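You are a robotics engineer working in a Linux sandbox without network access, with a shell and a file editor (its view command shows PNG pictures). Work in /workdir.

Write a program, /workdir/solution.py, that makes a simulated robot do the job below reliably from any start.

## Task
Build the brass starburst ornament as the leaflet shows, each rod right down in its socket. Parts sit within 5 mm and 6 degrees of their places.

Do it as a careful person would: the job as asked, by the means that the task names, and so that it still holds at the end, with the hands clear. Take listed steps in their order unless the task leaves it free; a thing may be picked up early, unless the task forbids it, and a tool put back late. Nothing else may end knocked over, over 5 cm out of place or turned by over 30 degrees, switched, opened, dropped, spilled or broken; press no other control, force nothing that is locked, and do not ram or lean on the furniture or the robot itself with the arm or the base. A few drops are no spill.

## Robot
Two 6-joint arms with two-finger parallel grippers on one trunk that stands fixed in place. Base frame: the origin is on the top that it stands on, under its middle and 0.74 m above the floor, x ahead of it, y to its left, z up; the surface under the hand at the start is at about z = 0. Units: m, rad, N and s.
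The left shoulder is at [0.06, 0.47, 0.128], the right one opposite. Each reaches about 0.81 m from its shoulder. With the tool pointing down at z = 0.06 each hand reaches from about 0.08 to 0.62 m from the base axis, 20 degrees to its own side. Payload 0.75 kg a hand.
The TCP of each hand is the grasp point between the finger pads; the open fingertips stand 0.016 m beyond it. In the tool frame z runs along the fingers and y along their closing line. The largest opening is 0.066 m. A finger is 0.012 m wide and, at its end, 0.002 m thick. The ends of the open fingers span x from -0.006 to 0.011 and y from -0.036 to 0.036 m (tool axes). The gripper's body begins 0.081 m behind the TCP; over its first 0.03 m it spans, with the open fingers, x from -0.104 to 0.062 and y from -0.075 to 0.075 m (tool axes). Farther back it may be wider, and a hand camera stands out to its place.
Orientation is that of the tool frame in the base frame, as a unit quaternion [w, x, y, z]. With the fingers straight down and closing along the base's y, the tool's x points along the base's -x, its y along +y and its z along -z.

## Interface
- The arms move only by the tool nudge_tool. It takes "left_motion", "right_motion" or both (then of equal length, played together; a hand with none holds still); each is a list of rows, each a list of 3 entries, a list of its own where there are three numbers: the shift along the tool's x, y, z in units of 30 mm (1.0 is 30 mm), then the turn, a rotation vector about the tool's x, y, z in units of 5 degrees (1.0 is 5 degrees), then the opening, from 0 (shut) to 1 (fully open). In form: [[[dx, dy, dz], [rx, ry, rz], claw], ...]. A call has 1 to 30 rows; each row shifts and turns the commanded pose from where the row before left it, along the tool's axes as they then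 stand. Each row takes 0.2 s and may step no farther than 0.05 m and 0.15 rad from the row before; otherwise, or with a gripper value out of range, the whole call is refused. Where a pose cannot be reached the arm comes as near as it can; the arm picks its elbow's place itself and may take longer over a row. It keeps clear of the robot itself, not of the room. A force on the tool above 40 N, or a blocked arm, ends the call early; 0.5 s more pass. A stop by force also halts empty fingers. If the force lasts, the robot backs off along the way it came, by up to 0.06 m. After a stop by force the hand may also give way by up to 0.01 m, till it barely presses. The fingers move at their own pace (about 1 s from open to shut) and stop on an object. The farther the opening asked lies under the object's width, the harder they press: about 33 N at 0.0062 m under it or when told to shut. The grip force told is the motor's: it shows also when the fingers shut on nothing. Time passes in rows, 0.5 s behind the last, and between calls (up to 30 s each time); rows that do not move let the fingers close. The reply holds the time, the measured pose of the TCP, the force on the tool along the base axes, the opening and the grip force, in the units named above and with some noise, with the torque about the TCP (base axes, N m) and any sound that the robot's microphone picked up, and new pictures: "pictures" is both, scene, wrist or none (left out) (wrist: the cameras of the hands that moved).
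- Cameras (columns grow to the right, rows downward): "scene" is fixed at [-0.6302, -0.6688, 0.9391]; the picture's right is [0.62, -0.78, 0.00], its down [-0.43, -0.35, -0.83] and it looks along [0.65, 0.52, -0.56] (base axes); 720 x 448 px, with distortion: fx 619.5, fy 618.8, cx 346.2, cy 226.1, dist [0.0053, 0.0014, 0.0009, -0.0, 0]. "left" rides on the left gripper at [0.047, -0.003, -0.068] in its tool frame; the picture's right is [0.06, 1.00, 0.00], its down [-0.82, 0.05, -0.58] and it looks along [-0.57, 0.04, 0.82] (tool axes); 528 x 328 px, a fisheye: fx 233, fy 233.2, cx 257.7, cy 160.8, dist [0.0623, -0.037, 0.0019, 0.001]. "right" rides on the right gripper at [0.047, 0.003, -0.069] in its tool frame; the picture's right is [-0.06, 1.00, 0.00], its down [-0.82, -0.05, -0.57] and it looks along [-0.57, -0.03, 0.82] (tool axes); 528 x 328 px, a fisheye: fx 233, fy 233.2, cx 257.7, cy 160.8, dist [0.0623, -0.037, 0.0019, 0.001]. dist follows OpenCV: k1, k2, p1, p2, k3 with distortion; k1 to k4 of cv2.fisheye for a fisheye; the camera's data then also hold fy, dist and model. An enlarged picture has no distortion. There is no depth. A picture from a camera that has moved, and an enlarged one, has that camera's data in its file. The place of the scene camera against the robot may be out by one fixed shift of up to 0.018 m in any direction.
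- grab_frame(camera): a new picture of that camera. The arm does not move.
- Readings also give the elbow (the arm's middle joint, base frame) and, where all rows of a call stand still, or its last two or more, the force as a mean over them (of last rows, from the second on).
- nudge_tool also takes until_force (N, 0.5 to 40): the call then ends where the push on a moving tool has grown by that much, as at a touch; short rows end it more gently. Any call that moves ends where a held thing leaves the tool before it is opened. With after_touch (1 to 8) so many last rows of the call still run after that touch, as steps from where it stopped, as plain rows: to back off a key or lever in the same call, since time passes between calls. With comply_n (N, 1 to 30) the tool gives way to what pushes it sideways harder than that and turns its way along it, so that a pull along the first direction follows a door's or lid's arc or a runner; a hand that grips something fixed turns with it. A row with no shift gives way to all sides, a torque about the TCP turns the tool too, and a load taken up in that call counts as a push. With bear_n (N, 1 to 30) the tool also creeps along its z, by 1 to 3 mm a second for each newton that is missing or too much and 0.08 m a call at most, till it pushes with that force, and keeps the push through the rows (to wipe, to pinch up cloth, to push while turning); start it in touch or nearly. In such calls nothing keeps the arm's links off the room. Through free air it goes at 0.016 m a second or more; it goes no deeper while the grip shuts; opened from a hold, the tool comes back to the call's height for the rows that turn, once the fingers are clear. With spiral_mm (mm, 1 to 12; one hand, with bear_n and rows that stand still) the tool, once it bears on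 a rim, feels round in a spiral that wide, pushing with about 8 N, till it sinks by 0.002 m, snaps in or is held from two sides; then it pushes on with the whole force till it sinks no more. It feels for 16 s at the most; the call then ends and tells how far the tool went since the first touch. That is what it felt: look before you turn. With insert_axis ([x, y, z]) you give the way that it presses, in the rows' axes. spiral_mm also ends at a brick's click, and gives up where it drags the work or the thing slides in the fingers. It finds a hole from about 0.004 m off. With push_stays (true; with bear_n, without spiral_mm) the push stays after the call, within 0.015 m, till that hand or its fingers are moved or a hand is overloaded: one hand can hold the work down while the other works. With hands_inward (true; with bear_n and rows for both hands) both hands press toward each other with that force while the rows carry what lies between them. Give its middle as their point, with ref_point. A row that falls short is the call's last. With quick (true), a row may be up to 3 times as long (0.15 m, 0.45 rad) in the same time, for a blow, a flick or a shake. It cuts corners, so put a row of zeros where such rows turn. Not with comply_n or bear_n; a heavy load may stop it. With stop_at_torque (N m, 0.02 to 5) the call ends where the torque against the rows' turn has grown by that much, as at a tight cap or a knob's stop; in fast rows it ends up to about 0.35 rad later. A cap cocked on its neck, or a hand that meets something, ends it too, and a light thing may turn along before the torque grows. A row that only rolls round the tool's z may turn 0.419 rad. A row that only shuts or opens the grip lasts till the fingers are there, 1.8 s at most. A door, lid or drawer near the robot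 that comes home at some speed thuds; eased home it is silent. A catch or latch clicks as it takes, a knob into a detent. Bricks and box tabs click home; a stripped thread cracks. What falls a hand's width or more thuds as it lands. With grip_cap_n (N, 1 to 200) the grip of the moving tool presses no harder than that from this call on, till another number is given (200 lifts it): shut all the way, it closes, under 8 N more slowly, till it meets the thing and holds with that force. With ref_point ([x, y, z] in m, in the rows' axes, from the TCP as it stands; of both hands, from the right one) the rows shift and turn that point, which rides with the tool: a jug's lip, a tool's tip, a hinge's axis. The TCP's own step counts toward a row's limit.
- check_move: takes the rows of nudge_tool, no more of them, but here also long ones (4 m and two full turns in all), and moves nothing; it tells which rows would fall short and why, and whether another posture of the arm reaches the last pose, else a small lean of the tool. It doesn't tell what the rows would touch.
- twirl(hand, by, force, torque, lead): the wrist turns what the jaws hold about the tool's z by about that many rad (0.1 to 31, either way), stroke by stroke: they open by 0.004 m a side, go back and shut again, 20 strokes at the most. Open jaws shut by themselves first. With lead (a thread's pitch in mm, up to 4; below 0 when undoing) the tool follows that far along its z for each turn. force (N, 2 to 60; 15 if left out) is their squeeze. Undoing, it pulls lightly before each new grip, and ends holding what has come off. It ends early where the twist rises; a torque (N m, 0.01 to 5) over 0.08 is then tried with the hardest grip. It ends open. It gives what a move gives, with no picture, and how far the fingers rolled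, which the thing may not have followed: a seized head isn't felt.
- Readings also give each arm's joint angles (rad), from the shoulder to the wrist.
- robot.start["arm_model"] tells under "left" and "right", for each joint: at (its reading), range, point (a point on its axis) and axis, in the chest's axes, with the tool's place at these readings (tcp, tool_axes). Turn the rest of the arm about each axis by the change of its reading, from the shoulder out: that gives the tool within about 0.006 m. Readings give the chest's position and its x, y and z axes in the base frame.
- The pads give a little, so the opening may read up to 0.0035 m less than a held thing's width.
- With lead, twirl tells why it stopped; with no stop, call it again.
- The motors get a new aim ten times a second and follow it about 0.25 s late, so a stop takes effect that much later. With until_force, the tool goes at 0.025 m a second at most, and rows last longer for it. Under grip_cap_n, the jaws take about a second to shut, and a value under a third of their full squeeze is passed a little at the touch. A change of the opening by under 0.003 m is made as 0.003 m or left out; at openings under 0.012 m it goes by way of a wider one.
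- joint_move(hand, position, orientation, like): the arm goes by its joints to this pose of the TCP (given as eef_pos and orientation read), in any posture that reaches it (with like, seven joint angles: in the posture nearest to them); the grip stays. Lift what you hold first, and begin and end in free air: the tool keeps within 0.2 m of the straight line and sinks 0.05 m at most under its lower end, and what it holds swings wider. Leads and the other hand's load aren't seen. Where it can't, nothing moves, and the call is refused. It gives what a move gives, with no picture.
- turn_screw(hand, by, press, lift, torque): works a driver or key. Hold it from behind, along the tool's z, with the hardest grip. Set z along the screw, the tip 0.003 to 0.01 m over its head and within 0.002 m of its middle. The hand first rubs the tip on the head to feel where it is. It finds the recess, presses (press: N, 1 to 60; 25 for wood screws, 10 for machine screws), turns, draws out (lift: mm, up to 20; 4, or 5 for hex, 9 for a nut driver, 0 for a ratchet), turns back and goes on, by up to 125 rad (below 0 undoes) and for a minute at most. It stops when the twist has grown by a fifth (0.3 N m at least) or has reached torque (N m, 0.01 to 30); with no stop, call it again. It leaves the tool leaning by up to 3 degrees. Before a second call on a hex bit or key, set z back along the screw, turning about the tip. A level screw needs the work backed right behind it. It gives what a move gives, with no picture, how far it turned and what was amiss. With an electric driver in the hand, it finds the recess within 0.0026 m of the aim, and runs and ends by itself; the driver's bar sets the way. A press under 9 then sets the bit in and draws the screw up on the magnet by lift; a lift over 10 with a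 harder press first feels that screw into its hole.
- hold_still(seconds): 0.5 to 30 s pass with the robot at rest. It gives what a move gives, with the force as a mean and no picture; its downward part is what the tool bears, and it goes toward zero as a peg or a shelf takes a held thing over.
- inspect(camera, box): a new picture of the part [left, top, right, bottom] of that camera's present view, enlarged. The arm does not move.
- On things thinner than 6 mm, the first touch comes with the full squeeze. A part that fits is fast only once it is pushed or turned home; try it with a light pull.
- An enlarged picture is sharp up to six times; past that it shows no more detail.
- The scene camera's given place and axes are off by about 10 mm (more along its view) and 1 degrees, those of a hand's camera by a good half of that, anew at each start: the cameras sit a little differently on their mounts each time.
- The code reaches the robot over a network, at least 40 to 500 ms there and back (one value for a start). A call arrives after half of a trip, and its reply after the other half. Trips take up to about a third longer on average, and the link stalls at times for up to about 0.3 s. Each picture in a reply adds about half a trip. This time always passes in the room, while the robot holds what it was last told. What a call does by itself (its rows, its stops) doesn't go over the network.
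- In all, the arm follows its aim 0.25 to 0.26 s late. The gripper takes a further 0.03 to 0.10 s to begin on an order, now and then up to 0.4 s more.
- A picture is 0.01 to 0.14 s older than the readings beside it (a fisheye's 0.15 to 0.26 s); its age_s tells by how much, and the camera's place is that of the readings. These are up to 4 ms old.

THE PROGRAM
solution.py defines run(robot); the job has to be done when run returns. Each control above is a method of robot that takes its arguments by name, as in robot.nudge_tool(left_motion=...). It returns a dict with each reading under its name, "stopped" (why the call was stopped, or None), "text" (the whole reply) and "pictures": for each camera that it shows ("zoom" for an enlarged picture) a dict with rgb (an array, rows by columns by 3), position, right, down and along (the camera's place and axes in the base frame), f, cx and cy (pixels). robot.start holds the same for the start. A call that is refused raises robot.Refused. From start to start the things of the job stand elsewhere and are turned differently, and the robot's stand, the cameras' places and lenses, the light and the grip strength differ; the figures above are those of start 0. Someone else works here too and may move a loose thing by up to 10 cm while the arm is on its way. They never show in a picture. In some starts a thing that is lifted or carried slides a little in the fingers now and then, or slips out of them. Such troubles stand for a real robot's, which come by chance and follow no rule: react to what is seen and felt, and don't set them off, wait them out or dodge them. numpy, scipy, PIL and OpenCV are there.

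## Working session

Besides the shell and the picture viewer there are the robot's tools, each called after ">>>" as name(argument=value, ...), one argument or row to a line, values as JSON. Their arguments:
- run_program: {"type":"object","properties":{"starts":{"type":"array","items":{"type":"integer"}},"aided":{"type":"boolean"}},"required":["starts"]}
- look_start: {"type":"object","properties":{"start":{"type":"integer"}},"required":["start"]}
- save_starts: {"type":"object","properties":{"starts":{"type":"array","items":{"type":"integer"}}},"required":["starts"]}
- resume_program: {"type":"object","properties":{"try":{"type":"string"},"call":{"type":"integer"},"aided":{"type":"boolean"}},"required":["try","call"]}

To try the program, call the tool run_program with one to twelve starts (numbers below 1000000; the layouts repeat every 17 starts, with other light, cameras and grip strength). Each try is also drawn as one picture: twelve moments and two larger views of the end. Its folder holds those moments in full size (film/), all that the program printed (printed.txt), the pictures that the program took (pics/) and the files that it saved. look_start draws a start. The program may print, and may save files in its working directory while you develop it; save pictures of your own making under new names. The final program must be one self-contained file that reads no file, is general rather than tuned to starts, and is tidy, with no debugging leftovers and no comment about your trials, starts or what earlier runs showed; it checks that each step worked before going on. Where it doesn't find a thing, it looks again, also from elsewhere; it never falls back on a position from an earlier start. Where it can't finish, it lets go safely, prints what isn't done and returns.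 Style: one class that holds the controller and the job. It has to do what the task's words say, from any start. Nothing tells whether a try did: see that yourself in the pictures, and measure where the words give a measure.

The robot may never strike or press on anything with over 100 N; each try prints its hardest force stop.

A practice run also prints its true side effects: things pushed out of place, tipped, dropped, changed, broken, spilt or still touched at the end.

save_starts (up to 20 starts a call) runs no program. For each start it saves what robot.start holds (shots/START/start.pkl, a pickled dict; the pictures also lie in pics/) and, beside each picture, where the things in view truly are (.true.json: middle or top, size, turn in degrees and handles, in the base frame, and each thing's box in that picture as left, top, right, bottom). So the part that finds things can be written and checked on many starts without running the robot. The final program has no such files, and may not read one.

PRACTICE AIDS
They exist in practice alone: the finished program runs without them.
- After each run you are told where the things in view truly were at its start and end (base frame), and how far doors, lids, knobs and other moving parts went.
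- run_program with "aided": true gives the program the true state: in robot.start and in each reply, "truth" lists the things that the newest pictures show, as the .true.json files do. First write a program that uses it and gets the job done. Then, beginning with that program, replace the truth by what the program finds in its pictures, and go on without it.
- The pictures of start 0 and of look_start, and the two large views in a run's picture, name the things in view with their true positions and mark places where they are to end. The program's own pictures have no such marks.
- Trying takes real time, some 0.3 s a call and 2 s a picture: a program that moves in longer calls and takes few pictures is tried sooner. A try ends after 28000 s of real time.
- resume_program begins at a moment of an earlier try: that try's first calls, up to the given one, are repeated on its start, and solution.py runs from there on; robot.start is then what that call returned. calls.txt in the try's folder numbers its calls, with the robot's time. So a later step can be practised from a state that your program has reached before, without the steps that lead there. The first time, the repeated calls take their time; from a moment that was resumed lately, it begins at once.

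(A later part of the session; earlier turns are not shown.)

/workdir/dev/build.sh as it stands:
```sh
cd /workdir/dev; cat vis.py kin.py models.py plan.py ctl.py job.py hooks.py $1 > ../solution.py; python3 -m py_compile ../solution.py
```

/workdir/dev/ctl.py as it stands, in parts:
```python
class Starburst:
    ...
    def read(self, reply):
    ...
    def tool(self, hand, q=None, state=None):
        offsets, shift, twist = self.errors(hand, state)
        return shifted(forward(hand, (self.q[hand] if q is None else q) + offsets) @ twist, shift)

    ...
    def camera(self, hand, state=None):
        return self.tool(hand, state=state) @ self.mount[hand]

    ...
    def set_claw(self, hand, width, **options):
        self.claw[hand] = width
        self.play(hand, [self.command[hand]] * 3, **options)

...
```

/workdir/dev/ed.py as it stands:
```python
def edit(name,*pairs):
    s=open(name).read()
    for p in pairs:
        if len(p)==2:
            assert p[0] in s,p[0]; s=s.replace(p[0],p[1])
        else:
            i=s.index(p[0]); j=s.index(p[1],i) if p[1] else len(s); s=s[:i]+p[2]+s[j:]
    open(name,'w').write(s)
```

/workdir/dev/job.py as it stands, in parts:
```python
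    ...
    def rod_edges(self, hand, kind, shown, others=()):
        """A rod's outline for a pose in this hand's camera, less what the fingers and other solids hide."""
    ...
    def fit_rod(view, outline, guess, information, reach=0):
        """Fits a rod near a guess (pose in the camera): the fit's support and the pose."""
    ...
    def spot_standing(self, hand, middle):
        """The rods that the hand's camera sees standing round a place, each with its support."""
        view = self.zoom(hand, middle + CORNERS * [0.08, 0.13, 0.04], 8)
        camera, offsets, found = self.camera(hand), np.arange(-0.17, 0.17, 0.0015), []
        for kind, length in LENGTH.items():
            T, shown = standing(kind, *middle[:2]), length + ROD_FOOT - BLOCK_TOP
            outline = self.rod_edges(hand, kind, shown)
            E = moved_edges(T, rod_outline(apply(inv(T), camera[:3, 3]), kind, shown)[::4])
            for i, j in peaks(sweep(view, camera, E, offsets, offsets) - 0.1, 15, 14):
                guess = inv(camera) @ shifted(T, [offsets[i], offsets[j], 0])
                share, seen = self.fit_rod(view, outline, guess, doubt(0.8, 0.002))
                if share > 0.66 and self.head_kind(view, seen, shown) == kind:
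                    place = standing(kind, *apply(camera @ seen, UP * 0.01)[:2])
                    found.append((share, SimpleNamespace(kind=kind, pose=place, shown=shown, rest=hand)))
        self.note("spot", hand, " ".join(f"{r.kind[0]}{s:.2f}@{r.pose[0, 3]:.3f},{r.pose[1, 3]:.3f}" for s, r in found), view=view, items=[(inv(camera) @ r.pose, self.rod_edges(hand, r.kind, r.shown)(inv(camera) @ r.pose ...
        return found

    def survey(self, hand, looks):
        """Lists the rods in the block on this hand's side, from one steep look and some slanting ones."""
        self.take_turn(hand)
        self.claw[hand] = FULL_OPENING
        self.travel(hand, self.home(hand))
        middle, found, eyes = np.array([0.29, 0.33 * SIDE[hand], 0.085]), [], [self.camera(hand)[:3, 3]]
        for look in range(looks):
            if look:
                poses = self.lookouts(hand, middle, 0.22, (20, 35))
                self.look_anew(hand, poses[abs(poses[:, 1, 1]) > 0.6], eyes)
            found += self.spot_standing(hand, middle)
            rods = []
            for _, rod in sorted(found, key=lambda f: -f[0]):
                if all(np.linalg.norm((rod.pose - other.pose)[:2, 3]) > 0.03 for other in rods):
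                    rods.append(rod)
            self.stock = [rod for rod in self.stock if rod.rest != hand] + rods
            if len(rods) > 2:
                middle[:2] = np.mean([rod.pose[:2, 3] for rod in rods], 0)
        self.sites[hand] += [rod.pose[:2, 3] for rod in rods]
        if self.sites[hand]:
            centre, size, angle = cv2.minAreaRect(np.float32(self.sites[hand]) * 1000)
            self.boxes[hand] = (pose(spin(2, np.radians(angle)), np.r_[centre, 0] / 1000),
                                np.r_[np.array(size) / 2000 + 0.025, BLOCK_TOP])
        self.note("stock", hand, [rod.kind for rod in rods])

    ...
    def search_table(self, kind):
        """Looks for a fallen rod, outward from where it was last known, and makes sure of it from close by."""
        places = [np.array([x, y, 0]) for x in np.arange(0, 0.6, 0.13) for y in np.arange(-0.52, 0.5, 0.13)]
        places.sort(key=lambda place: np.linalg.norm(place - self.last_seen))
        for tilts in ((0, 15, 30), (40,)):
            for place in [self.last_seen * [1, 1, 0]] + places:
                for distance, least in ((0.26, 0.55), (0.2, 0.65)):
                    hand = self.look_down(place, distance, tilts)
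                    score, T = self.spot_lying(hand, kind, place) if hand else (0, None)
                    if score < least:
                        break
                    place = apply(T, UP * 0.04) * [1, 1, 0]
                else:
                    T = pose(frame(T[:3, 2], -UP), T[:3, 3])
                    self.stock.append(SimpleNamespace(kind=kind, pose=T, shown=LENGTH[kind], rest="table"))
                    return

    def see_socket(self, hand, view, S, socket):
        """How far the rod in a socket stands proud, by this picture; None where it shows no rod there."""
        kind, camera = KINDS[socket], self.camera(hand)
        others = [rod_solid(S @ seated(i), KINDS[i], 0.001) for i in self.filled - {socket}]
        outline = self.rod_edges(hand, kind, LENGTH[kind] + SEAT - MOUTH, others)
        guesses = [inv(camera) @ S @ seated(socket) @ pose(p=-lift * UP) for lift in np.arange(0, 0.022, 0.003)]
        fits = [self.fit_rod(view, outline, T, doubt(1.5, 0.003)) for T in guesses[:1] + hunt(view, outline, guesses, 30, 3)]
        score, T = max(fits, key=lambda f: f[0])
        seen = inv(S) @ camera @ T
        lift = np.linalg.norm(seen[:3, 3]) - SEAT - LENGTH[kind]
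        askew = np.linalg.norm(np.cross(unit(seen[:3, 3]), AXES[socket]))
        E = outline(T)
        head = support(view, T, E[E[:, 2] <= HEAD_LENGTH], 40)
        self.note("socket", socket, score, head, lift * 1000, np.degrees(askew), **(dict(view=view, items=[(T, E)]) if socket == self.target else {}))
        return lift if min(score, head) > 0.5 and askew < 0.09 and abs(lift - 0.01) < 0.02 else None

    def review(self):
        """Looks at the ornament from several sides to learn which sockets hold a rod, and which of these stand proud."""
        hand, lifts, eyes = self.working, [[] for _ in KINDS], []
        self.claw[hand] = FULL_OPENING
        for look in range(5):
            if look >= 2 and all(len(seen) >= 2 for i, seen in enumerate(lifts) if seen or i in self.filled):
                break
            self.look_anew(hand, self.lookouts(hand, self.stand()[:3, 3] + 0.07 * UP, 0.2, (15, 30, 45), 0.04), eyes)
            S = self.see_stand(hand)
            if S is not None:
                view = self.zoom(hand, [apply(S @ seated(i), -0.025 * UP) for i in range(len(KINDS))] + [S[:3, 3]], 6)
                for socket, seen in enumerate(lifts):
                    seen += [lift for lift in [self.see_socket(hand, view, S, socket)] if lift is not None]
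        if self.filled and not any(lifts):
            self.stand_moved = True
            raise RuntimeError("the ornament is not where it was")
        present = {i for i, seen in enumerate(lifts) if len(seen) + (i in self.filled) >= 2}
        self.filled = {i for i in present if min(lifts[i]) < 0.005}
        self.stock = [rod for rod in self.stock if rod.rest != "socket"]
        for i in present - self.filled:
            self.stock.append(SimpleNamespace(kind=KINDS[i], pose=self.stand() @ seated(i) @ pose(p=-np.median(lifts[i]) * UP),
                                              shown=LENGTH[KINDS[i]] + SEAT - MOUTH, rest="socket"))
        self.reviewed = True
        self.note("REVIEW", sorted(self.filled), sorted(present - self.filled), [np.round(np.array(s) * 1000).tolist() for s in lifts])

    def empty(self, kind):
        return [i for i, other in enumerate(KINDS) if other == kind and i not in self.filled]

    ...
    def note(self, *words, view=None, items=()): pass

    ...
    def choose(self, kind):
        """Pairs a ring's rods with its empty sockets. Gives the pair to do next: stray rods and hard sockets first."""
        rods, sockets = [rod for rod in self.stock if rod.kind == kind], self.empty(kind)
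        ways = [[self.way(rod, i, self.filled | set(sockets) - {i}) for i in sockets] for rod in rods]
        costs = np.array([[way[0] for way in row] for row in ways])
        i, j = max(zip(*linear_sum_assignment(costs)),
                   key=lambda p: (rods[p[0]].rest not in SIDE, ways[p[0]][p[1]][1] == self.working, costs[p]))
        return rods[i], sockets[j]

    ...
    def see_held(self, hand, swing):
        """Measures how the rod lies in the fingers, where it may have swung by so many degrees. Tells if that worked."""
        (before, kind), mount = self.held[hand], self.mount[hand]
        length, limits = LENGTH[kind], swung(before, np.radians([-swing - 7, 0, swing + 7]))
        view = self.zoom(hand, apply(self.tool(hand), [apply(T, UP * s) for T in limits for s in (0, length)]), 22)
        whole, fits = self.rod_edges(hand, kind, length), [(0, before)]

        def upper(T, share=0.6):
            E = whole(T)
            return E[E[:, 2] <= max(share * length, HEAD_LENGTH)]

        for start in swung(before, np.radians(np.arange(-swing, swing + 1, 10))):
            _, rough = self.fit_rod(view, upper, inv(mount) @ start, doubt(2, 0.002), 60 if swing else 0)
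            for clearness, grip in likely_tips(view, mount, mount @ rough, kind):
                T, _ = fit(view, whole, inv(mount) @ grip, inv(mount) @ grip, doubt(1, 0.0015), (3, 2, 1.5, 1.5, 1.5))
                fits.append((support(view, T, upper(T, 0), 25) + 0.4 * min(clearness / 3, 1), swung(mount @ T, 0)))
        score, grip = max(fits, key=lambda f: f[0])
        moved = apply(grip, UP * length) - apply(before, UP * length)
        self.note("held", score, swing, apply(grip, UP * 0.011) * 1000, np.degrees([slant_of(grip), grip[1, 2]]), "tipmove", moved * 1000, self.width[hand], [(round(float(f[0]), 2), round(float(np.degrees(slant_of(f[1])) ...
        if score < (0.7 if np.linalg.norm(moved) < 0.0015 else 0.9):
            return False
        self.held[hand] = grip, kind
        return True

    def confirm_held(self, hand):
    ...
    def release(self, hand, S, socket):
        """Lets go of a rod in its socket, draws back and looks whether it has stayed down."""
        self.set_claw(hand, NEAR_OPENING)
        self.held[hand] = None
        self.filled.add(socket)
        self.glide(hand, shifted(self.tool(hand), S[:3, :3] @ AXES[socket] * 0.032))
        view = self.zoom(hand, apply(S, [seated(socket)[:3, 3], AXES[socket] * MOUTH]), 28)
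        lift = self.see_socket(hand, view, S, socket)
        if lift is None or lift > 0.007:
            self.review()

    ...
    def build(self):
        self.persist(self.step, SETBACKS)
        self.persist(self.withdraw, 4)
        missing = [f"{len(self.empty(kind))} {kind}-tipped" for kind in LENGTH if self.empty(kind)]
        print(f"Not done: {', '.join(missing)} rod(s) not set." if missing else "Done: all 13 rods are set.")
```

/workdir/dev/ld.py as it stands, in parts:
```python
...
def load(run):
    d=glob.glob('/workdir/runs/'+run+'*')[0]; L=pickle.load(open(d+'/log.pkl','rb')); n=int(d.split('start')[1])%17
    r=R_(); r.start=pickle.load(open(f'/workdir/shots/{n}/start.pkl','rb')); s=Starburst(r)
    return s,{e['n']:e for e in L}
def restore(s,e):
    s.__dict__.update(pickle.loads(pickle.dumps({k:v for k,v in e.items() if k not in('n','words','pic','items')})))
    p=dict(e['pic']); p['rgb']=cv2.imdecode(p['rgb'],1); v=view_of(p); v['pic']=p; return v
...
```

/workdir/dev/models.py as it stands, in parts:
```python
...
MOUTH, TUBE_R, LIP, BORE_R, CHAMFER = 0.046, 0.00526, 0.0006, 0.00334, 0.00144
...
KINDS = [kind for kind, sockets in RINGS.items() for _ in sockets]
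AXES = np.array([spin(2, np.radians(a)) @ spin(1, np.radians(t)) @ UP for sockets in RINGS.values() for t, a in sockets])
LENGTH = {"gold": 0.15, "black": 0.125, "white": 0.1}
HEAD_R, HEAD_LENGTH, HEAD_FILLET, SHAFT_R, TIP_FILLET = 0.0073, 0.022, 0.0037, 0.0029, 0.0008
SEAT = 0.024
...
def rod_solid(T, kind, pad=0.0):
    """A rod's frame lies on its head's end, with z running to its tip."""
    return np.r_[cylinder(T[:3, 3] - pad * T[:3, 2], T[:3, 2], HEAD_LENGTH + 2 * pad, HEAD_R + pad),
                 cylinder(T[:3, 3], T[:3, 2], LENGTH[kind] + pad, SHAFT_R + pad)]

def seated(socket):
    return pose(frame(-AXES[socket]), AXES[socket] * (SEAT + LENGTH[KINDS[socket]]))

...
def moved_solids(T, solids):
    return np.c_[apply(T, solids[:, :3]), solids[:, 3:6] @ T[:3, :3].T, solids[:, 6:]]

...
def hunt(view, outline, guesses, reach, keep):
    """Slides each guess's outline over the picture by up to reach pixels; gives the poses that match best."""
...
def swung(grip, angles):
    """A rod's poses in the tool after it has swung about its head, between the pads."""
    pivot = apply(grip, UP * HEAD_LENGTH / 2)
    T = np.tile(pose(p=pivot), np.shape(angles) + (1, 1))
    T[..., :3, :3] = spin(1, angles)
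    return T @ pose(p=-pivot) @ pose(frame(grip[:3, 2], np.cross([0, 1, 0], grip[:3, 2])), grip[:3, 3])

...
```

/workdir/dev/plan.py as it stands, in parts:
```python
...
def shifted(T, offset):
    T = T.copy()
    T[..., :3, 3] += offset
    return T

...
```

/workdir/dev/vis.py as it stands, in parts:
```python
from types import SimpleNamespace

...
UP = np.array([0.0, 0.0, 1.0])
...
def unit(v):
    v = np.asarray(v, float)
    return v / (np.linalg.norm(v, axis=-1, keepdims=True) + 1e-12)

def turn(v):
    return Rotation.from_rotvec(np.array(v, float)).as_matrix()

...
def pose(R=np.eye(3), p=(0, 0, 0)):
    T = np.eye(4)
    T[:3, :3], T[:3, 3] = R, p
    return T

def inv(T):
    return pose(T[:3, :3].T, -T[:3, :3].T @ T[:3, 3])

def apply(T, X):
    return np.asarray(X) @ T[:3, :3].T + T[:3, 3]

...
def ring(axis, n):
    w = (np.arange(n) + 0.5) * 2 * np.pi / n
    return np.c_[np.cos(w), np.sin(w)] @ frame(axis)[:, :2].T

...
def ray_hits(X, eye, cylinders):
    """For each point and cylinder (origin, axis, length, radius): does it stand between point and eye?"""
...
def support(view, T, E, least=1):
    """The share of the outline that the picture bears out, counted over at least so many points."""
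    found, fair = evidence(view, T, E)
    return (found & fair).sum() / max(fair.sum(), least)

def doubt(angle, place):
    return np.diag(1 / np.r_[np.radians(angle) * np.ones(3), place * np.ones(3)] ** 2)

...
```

View /workdir/dev/v.png

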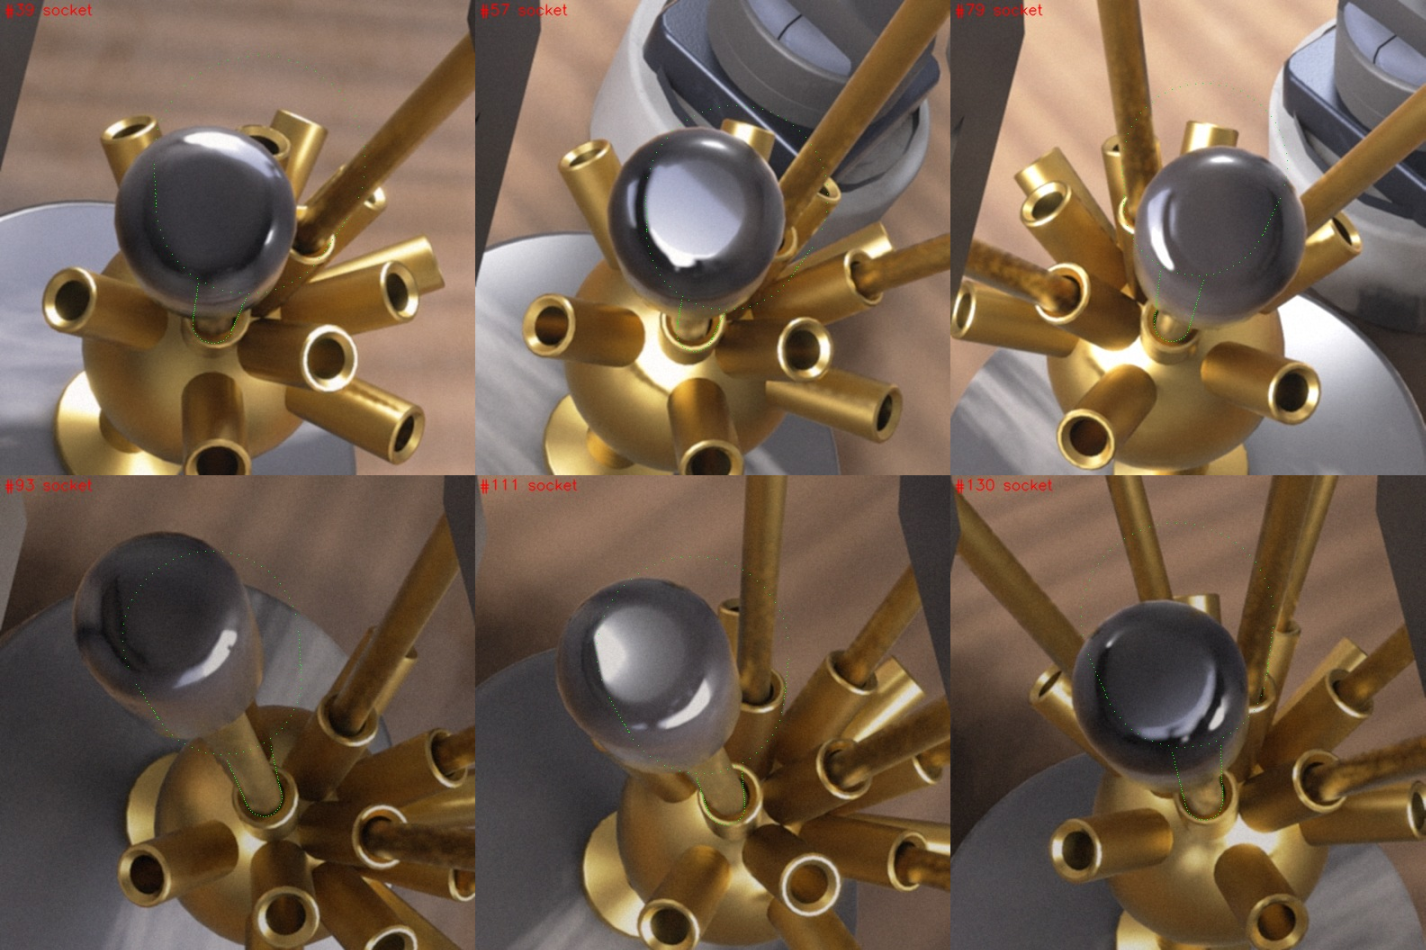

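```bash
cd /workdir/dev && python3 - <<'E'
from ed import edit
edit('job.py',
('    def see_socket(','    def review(','''    def see_socket(self, hand, view, S, socket):
        """How far the rod in a socket stands proud, by this picture; None where it shows no rod there."""
        kind, axis, stand = KINDS[socket], AXES[socket], inv(self.camera(hand)) @ S
        others = [moved_solids(stand, rod_solid(seated(i), KINDS[i], 0.002)) for i in self.filled - {socket}]
        whole = self.rod_edges(hand, kind, LENGTH[kind] + SEAT - MOUTH)

        def outline(T):
            E = whole(T)
            return E[~ray_hits(3 * apply(T, E[:, :3]), np.zeros(3), np.vstack(others)).any(1)] if others else E

        def worth(T):
            E = outline(T)
            return min(support(view, T, E[E[:, 2] <= HEAD_LENGTH], 50), support(view, T, E, 70))

        pivot = pose(p=axis * (SEAT + MOUTH) / 2)
        guesses = [stand @ pivot @ pose(turn(lean)) @ inv(pivot) @ shifted(seated(socket), axis * lift)
                   for lean in np.r_[[[0, 0, 0]], 0.035 * ring(axis, 8)] for lift in (0, 0.007, 0.014, 0.02)]
        starts = hunt(view, outline, guesses, 0.003 * view["f"] / guesses[0][2, 3], 4)
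        T = max((self.fit_rod(view, outline, T, doubt(1.2, 0.003))[1] for T in starts), key=worth)
        seen = inv(stand) @ T
        lift = np.linalg.norm(seen[:3, 3]) - SEAT - LENGTH[kind]
        askew = np.linalg.norm(np.cross([unit(seen[:3, 3]), seen[:3, 2]], axis), axis=1).max()
        self.note("socket", socket, worth(T), np.degrees(askew), lift * 1000, **(dict(view=view, items=[(T, outline(T))]) if socket == self.target else {}))
        return lift if worth(T) > 0.6 and askew < 0.08 and abs(lift - 0.009) < 0.016 else None

'''))
E
cat > t.py <<'E'
exec(open('/workdir/dev/ld.py').read())
rows=[]
for run in sys.argv[1:]:
    s,L=load(run); notes=open(glob.glob('/workdir/runs/'+run+'*')[0]+'/notes.txt').read().split('\n')
    true=set(); when={}
    for i,l in enumerate(notes):
        if 'INSERT' in l: k=int(l.split()[3])
        if 'feed True' in l: true=true|{k}
        if len(l.split())>2 and l.split()[1][0]=='#': when[int(l.split()[1][1:])]=(true,'feed True' in notes[i-1])
    cnt=0
    for n,e in L.items():
        if e['words'][0]=='stand': restore(s,e); hand=e['words'][1]; S=s.camera(hand)@e['items'][0]
        if e['words'][0]=='socket':
            true,rel=when[n]; cnt+=1
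            if not rel and cnt%2: continue
            v=restore(s,e); s.filled=set(true); out=[]
            s.note=lambda *w,**k: out.append(w)
            for i in ([s.target] if rel else range(13)):
                r=s.see_socket(hand,v,S,i); rows.append((int(run.split('start')[1]),n,rel,i,i in true,*out[-1][2:],r is not None))
pickle.dump(rows,open('rows'+sys.argv[1]+'.pkl','wb'))
E
(time python3 t.py 013_start10) 2>&1 | tail -4 & python3 t.py 013_start11; python3 t.py 013_start15; wait
cat > t2.py <<'E'
import pickle,glob,numpy as np
np.set_printoptions(precision=2,suppress=True,linewidth=200)
R=np.array(sum([pickle.load(open(f,'rb')) for f in glob.glob('rows*.pkl')],[]),float)
rel=R[R[:,2]==1]; print('release',rel[:,5],rel[:,6],rel[:,7],rel[:,8].mean())
T=R[(R[:,2]==0)&(R[:,4]==1)]; F=R[(R[:,2]==0)&(R[:,4]==0)]
print('true',len(T),T[:,8].mean(),np.percentile(T[:,5],[5,10,25,50]),'lift',np.percentile(T[T[:,8]==1,7],[0,1,5,50,95,99,100]),'askew',np.percentile(T[T[:,5]>.6,6],[50,95,99,100]))
print('false',len(F),F[:,8].mean(),np.sort(F[:,5])[-12:]); print(F[F[:,8]==1])
E
python3 t2.py
```

```text
real	0m37.415s
user	0m36.940s
sys	0m0.302s
release [0.81 0.66 0.67 0.55 0.58 0.43 0.3  0.95 0.72 0.79 0.96 0.46 0.46 0.82 0.61 0.75 0.71 0.56 0.04 0.32 0.84 0.61 0.46 0.86 0.74 0.36 0.82 0.76 0.66 0.38 0.67 0.57 0.54 0.81 0.67 0.62 0.77 0.63 0.38] [1.18 2.4  1.86 2.41 2.55 2.21 1.98 2.48 1.97 1.86 2.84 2.05 1.99 2.84 2.44 2.82 2.37 2.38 2.65 2.24 2.35 3.19 1.73 2.69 2.56 1.67 0.89 2.57 2.15 1.61 2.31 2.1  2.3  2.47 1.68 2.62 2.03 2.19 2.01] [ 1.66  1.01  0.73 -0.15  0.69  0.86 -0.24  1.35  1.74  1.45  0.53 -0.95 -0.96  0.91  1.21  0.75  2.46  0.26 14.88  0.03  1.2   0.96 -0.35  1.17  1.36  0.46  0.99 -0.11  0.5   1.02  0.55  0.91  0.9
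  0.96  0.32 -1.13  0.55 -0.88 -0.69] 0.6153846153846154
true 363 0.8484848484848485 [0.34 0.5  0.7  0.83] lift [-4.82 -3.91 -2.79 -0.36  2.29  5.06  8.38] askew [2.64 3.95 4.24 4.49]
false 313 0.003194888178913738 [0.5  0.5  0.52 0.52 0.54 0.56 0.56 0.56 0.56 0.57 0.59 0.67]
[[11.   61.    0.    4.    0.    0.67  2.84  1.55  1.  ]]
```

```bash
cd /workdir/dev && rm rows*.pkl; python3 - <<'E'
from ed import edit
edit('job.py',
('def see_socket(self, hand, view, S, socket):','def see_socket(self, hand, view, S, socket, least=0.6):'),
('worth(T) > 0.6 and','worth(T) > least and'),
('lift = self.see_socket(hand, view, S, socket)\n','lift = self.see_socket(hand, view, S, socket, 0.35)\n'),
('found.append((share, SimpleNamespace(kind=kind, pose=place, shown=shown, rest=hand)))','found.append(Rod(kind=kind, pose=place, shown=shown, rest=hand, share=share))'),
('"""The rods that the hand\'s camera sees standing round a place, each with its support."""','"""The rods that the hand\'s camera sees standing round a place."""'),
('{s:.2f}@{r.pose[0, 3]:.3f},{r.pose[1, 3]:.3f}" for s, r in found','{r.share:.2f}@{r.pose[0, 3]:.3f},{r.pose[1, 3]:.3f}" for r in found'),
('@ r.pose)) for s, r in found]','@ r.pose)) for r in found]'),
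('for _, rod in sorted(found, key=lambda f: -f[0]):','for rod in sorted(found, key=lambda rod: -rod.share):'),
('SimpleNamespace(kind=kind, pose=T, shown=LENGTH[kind], rest="table")','Rod(kind=kind, pose=T, shown=LENGTH[kind], rest="table", share=1)'),
('''            self.stock.append(SimpleNamespace(kind=KINDS[i], pose=self.stand() @ seated(i) @ pose(p=-np.median(lifts[i]) * UP),
                                              shown=LENGTH[KINDS[i]] + SEAT - MOUTH, rest="socket"))
''','''            T = self.stand() @ seated(i) @ pose(p=-np.median(lifts[i]) * UP)
            self.stock.append(Rod(kind=KINDS[i], pose=T, shown=LENGTH[KINDS[i]] + SEAT - MOUTH, rest="socket", share=1))
'''),
('''        rods, sockets = [rod for rod in self.stock if rod.kind == kind], self.empty(kind)
''','''        sockets = self.empty(kind)
        rods = sorted((rod for rod in self.stock if rod.kind == kind), key=lambda rod: -rod.share)[:len(sockets)]
'''),
('''                fits.append((support(view, T, upper(T, 0), 25) + 0.4 * min(clearness / 3, 1), swung(mount @ T, 0)))
''','''                # The farther the tip is from where it was, the plainer the picture has to show it.
                moved = np.linalg.norm(apply(inv(before) @ mount @ T, UP * length)[:2])
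                needed = np.interp(moved, (0.0015, 0.003, 0.008, 0.02), (0.7, 0.9, 0.9, 1.1))
                fits.append((support(view, T, upper(T, 0), 25) + 0.4 * min(clearness / 3, 1) - needed, swung(mount @ T, 0)))
'''),
('[(0, before)]','[(-1, before)]'),
('''        moved = apply(grip, UP * length) - apply(before, UP * length)
''',''),
('"tipmove", moved * 1000','"tipmove", apply(inv(before) @ grip, UP * length)[:2] * 1000'),
('''        if score < (0.7 if np.linalg.norm(moved) < 0.0015 else 0.9):
            return False
        self.held[hand] = grip, kind
        return True
''','''        if score > 0:
            self.held[hand] = grip, kind
        return score > 0
'''))
edit('vis.py',('from types import SimpleNamespace','from types import SimpleNamespace as Rod'))
E
cat > exp4.py <<'E'
def experiment(s):
    seed = int(abs(s.robot.start['left_eef_pos'][0]) * 1e4)
    rng = np.random.default_rng(seed + 1)
    drops = {0 if seed % 3 == 0 else 1, int(rng.integers(2, 7)), int(rng.integers(7, 10)), int(rng.integers(10, 13))}
    follow = s.follow
    def dropping(hand, path, *a, **o):
        n = len(s.filled)
        if s.held[hand] and n in drops and sys._getframe(1).f_code.co_name == 'travel' and len(path) > 5:
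            drops.discard(n); k = int(rng.integers(1, len(path) - 2))
            follow(hand, path[:k]); s.note('DROP', n, s.tool(hand)[:3, 3])
            s.claw[hand] = 0.022; follow(hand, path[k:k + 3]); s.set_claw(hand, 0.0)
            raise RuntimeError('dropped')
        return follow(hand, path, *a, **o)
    s.follow = dropping
    s.build()
E
sh build.sh exp4.py
```

```text
(no output)
```

>>> run_program(
  starts=[7,1,5,16],
)

```text
start 7: the program ran to its end; ended at 1634 s after 698 calls; force stops 1, the hardest at 40 N; side effects: none; picture: runs/014_start7/film.png
truly, at the start (base frame, m): starburst stand middle [0.163, -0.003, 0.076], turned -44.0 degrees; long gold-tipped rod middle [0.348, 0.365, 0.083], turned -93.0 degrees; black-tipped rod middle [0.291, 0.424, 0.071], turned -93.0 degrees; black-tipped rod middle [0.285, 0.312, 0.071], turned -93.0 degrees; black-tipped rod middle [0.342, 0.253, 0.071], turned -93.0 degrees; black-tipped rod middle [0.248, -0.278, 0.071], turned -91.0 degrees; black-tipped rod middle [0.309, -0.223, 0.071], turned -91.0 degrees; black-tipped rod middle [0.308, -0.335, 0.071], turned -91.0 degrees; short white-tipped rod middle [0.288, 0.368, 0.058], turned -93.0 degrees; short white-tipped rod middle [0.351, 0.42, 0.058], turned -93.0 degrees; short white-tipped rod middle [0.345, 0.309, 0.058], turned -93.0 degrees; short white-tipped rod middle [0.249, -0.222, 0.058], turned -91.0 degrees; short white-tipped rod middle [0.247, -0.39, 0.058], turned -91.0 degrees; short white-tipped rod middle [0.308, -0.279, 0.058], turned -91.0 degrees; oak rod block middle [0.278, -0.306, 0.02], turned -91.0 degrees; oak rod block middle [0.316, 0.338, 0.02], turned -93.0 degrees
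truly, at the end (base frame, m): starburst stand middle [0.163, -0.003, 0.076], turned -44.0 degrees; long gold-tipped rod middle [0.163, 0.0, 0.204], turned 126.0 degrees; black-tipped rod middle [0.202, 0.007, 0.182], turned -156.0 degrees; black-tipped rod middle [0.172, 0.036, 0.182], turned -114.0 degrees; black-tipped rod middle [0.134, 0.025, 0.182], turned -106.0 degrees; black-tipped rod middle [0.153, -0.042, 0.182], turned -68.0 degrees; black-tipped rod middle [0.124, -0.015, 0.182], turned -83.0 degrees; black-tipped rod middle [0.192, -0.031, 0.182], turned 67.0 degrees; short white-tipped rod middle [0.105, 0.011, 0.149], turned 143.0 degrees; short white-tipped rod middle [0.204, 0.039, 0.149], turned -58.0 degrees; short white-tipped rod middle [0.146, 0.054, 0.149], turned 35.0 degrees; short white-tipped rod middle [0.249, -0.222, 0.058], turned -91.0 degrees; short white-tipped rod middle [0.28, -0.181, 0.006], turned 81.0 degrees; short white-tipped rod middle [0.308, -0.279, 0.058], turned -91.0 degrees; oak rod block middle [0.278, -0.306, 0.02], turned -91.0 degrees; oak rod block middle [0.316, 0.338, 0.02], turned -93.0 degrees
Setback: dropped
Setback: dropped
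Setback: dropped
Setback: stopped in row 1 (left hand): the force on the tool passed its limit at 40 N (the readings are from after the stop); the commanded pose is now the measured one
Setback: dropped
Setback: stopped in row 10 (right hand): the held thing left the tool; the commanded pose is now the measured one
Setback: there is no room to take the rod
Setback: there is no room to take the rod
Setback: there is no room to take the rod
Setback: there is no room to take the rod
Setback: there is no room to take the rod
Setback: there is no room to take the rod
Setback: there is no room to take the rod
Setback: there is no room to take the rod
Setback: there is no room to take the rod
Not done: 3 white-tipped rod(s) not set.
real 1511 cpu 204

start 1: the program ran to its end; ended at 1487 s after 764 calls; force stops 1, the hardest at 57 N; side effects: none; picture: runs/014_start1/film.png
truly, at the start (base frame, m): starburst stand middle [0.227, 0.057, 0.076], turned -147.0 degrees; long gold-tipped rod middle [0.394, 0.351, 0.083], turned -99.0 degrees; black-tipped rod middle [0.343, 0.415, 0.071], turned -99.0 degrees; black-tipped rod middle [0.326, 0.305, 0.071], turned -99.0 degrees; black-tipped rod middle [0.377, 0.24, 0.071], turned -99.0 degrees; black-tipped rod middle [0.314, -0.282, 0.071], turned -105.0 degrees; black-tipped rod middle [0.387, -0.244, 0.071], turned -105.0 degrees; black-tipped rod middle [0.357, -0.352, 0.071], turned -105.0 degrees; short white-tipped rod middle [0.335, 0.36, 0.058], turned -99.0 degrees; short white-tipped rod middle [0.403, 0.406, 0.058], turned -99.0 degrees; short white-tipped rod middle [0.385, 0.295, 0.058], turned -99.0 degrees; short white-tipped rod middle [0.329, -0.228, 0.058], turned -105.0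 degrees; short white-tipped rod middle [0.285, -0.39, 0.058], turned -105.0 degrees; short white-tipped rod middle [0.372, -0.298, 0.058], turned -105.0 degrees; oak rod block middle [0.36, 0.328, 0.02], turned -99.0 degrees; oak rod block middle [0.336, -0.317, 0.02], turned -105.0 degrees
truly, at the end (base frame, m): starburst stand middle [0.227, 0.057, 0.076], turned -147.0 degrees; long gold-tipped rod middle [0.229, 0.059, 0.204], turned -141.0 degrees; black-tipped rod middle [0.225, 0.097, 0.182], turned 149.0 degrees; black-tipped rod middle [0.191, 0.075, 0.182], turned -98.0 degrees; black-tipped rod middle [0.261, 0.08, 0.182], turned -155.0 degrees; black-tipped rod middle [0.193, 0.036, 0.182], turned -77.0 degrees; black-tipped rod middle [0.23, 0.017, 0.182], turned -30.0 degrees; black-tipped rod middle [0.263, 0.038, 0.182], turned -82.0 degrees; short white-tipped rod middle [0.235, 0.229, 0.006], turned -109.0 degrees; short white-tipped rod middle [0.287, 0.06, 0.149], turned 159.0 degrees; short white-tipped rod middle [0.168, 0.054, 0.149], turned -127.0 degrees; short white-tipped rod middle [0.329, -0.228, 0.058], turned -105.0 degrees; short white-tipped rod middle [0.195, 0.107, 0.149], turned -41.0 degrees; short white-tipped rod middle [0.372, -0.298, 0.058], turned -105.0 degrees; oak rod block middle [0.336, -0.317, 0.02], turned -105.0 degrees; oak rod block middle [0.36, 0.328, 0.02], turned -99.0 degrees
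Setback: dropped
Setback: stopped in row 17 (left hand): the held thing left the tool; the commanded pose is now the measured one
Setback: dropped
Setback: stopped in row 1 (right hand): the force on the tool passed its limit at 57 N (the readings are from after the stop); the commanded pose is now the measured one
Setback: dropped
Setback: stopped in row 19 (left hand): the held thing left the tool; the commanded pose is now the measured one
Setback: the rod is not where it was
Setback: there is no room to take the rod
Setback: there is no room to take the rod
Setback: there is no room to take the rod
Setback: there is no room to take the rod
Setback: there is no room to take the rod
Setback: there is no room to take the rod
Setback: there is no room to take the rod
Setback: there is no room to take the rod
Not done: 3 white-tipped rod(s) not set.
real 1448 cpu 219

start 5: the program ran to its end; ended at 623 s after 239 calls; force stops 0; side effects: none; picture: runs/014_start5/film.png
truly, at the start (base frame, m): starburst stand middle [0.267, -0.055, 0.076], turned 58.0 degrees; long gold-tipped rod middle [0.369, 0.312, 0.083], turned -95.0 degrees; black-tipped rod middle [0.315, 0.373, 0.071], turned -95.0 degrees; black-tipped rod middle [0.304, 0.262, 0.071], turned -95.0 degrees; black-tipped rod middle [0.359, 0.2, 0.071], turned -95.0 degrees; black-tipped rod middle [0.286, -0.364, 0.071], turned -90.0 degrees; black-tipped rod middle [0.346, -0.308, 0.071], turned -90.0 degrees; black-tipped rod middle [0.347, -0.42, 0.071], turned -90.0 degrees; short white-tipped rod middle [0.309, 0.318, 0.058], turned -95.0 degrees; short white-tipped rod middle [0.374, 0.368, 0.058], turned -95.0 degrees; short white-tipped rod middle [0.364, 0.256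, 0.058], turned -95.0 degrees; short white-tipped rod middle [0.286, -0.308, 0.058], turned -90.0 degrees; short white-tipped rod middle [0.287, -0.476, 0.058], turned -90.0 degrees; short white-tipped rod middle [0.346, -0.364, 0.058], turned -90.0 degrees; oak rod block middle [0.337, 0.287, 0.02], turned -95.0 degrees; oak rod block middle [0.316, -0.392, 0.02], turned -90.0 degrees
truly, at the end (base frame, m): starburst stand middle [0.267, -0.055, 0.076], turned 58.0 degrees; long gold-tipped rod middle [0.204, 0.067, 0.006], turned -160.0 degrees; black-tipped rod middle [0.315, 0.373, 0.071], turned -95.0 degrees; black-tipped rod middle [0.304, 0.262, 0.071], turned -95.0 degrees; black-tipped rod middle [0.359, 0.2, 0.071], turned -95.0 degrees; black-tipped rod middle [0.286, -0.364, 0.071], turned -90.0 degrees; black-tipped rod middle [0.346, -0.308, 0.071], turned -90.0 degrees; black-tipped rod middle [0.347, -0.42, 0.071], turned -90.0 degrees; short white-tipped rod middle [0.309, 0.318, 0.058], turned -95.0 degrees; short white-tipped rod middle [0.374, 0.368, 0.058], turned -95.0 degrees; short white-tipped rod middle [0.364, 0.256, 0.058], turned -95.0 degrees; short white-tipped rod middle [0.286, -0.308, 0.058], turned -90.0 degrees; short white-tipped rod middle [0.287, -0.476, 0.058], turned -90.0 degrees; short white-tipped rod middle [0.346, -0.364, 0.058], turned -90.0 degrees; oak rod block middle [0.316, -0.392, 0.02], turned -90.0 degrees; oak rod block middle [0.337, 0.287, 0.02], turned -95.0 degrees
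Setback: dropped
Setback: there is no room to take the rod
Setback: there is no room to take the rod
Setback: there is no room to take the rod
Setback: there is no room to take the rod
Setback: there is no room to take the rod
Setback: there is no room to take the rod
Setback: there is no room to take the rod
Setback: there is no room to take the rod
Setback: there is no room to take the rod
Setback: there is no room to take the rod
Setback: there is no room to take the rod
Setback: there is no room to take the rod
Setback: there is no room to take the rod
Setback: there is no room to take the rod
Not done: 1 gold-tipped, 6 black-tipped, 6 white-tipped rod(s) not set.
real 597 cpu 147

start 16: the program ran to its end; ended at 261 s after 106 calls; force stops 0; side effects: none; picture: runs/014_start16/film.png
truly, at the start (base frame, m): starburst stand middle [0.295, 0.102, 0.076], turned 170.0 degrees; long gold-tipped rod middle [0.331, 0.364, 0.083], turned -82.0 degrees; black-tipped rod middle [0.264, 0.412, 0.071], turned -82.0 degrees; black-tipped rod middle [0.279, 0.301, 0.071], turned -82.0 degrees; black-tipped rod middle [0.346, 0.253, 0.071], turned -82.0 degrees; black-tipped rod middle [0.237, -0.286, 0.071], turned -93.0 degrees; black-tipped rod middle [0.3, -0.233, 0.071], turned -93.0 degrees; black-tipped rod middle [0.294, -0.345, 0.071], turned -93.0 degrees; short white-tipped rod middle [0.272, 0.356, 0.058], turned -82.0 degrees; short white-tipped rod middle [0.324, 0.42, 0.058], turned -82.0 degrees; short white-tipped rod middle [0.338, 0.309, 0.058], turned -82.0 degrees; short white-tipped rod middle [0.24, -0.23, 0.058], turned -93.0 degrees; short white-tipped rod middle [0.231, -0.398, 0.058], turned -93.0 degrees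; short white-tipped rod middle [0.297, -0.289, 0.058], turned -93.0 degrees; oak rod block middle [0.305, 0.332, 0.02], turned -82.0 degrees; oak rod block middle [0.266, -0.315, 0.02], turned -93.0 degrees
truly, at the end (base frame, m): starburst stand middle [0.295, 0.102, 0.076], turned 170.0 degrees; long gold-tipped rod middle [0.39, 0.4, 0.006], turned -116.0 degrees; black-tipped rod middle [0.264, 0.412, 0.071], turned -82.0 degrees; black-tipped rod middle [0.279, 0.301, 0.071], turned -82.0 degrees; black-tipped rod middle [0.346, 0.253, 0.071], turned -82.0 degrees; black-tipped rod middle [0.237, -0.286, 0.071], turned -93.0 degrees; black-tipped rod middle [0.3, -0.233, 0.071], turned -93.0 degrees; black-tipped rod middle [0.294, -0.345, 0.071], turned -93.0 degrees; short white-tipped rod middle [0.272, 0.356, 0.058], turned -82.0 degrees; short white-tipped rod middle [0.324, 0.419, 0.058], turned -82.0 degrees; short white-tipped rod middle [0.338, 0.308, 0.058], turned -82.0 degrees; short white-tipped rod middle [0.24, -0.23, 0.058], turned -93.0 degrees; short white-tipped rod middle [0.231, -0.398, 0.058], turned -93.0 degrees; short white-tipped rod middle [0.297, -0.289, 0.058], turned -93.0 degrees; oak rod block middle [0.266, -0.315, 0.02], turned -93.0 degrees; oak rod block middle [0.305, 0.332, 0.02], turned -82.0 degrees
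Setback: dropped
Setback: there is no room to take the rod
Setback: there is no room to take the rod
Setback: there is no room to take the rod
Setback: there is no room to take the rod
Setback: there is no room to take the rod
Setback: there is no room to take the rod
Setback: there is no room to take the rod
Setback: there is no room to take the rod
Setback: there is no room to take the rod
Setback: there is no room to take the rod
Setback: there is no room to take the rod
Setback: there is no room to take the rod
Setback: there is no room to take the rod
Setback: there is no room to take the rod
Not done: 1 gold-tipped, 6 black-tipped, 6 white-tipped rod(s) not set.
real 246 cpu 37
```

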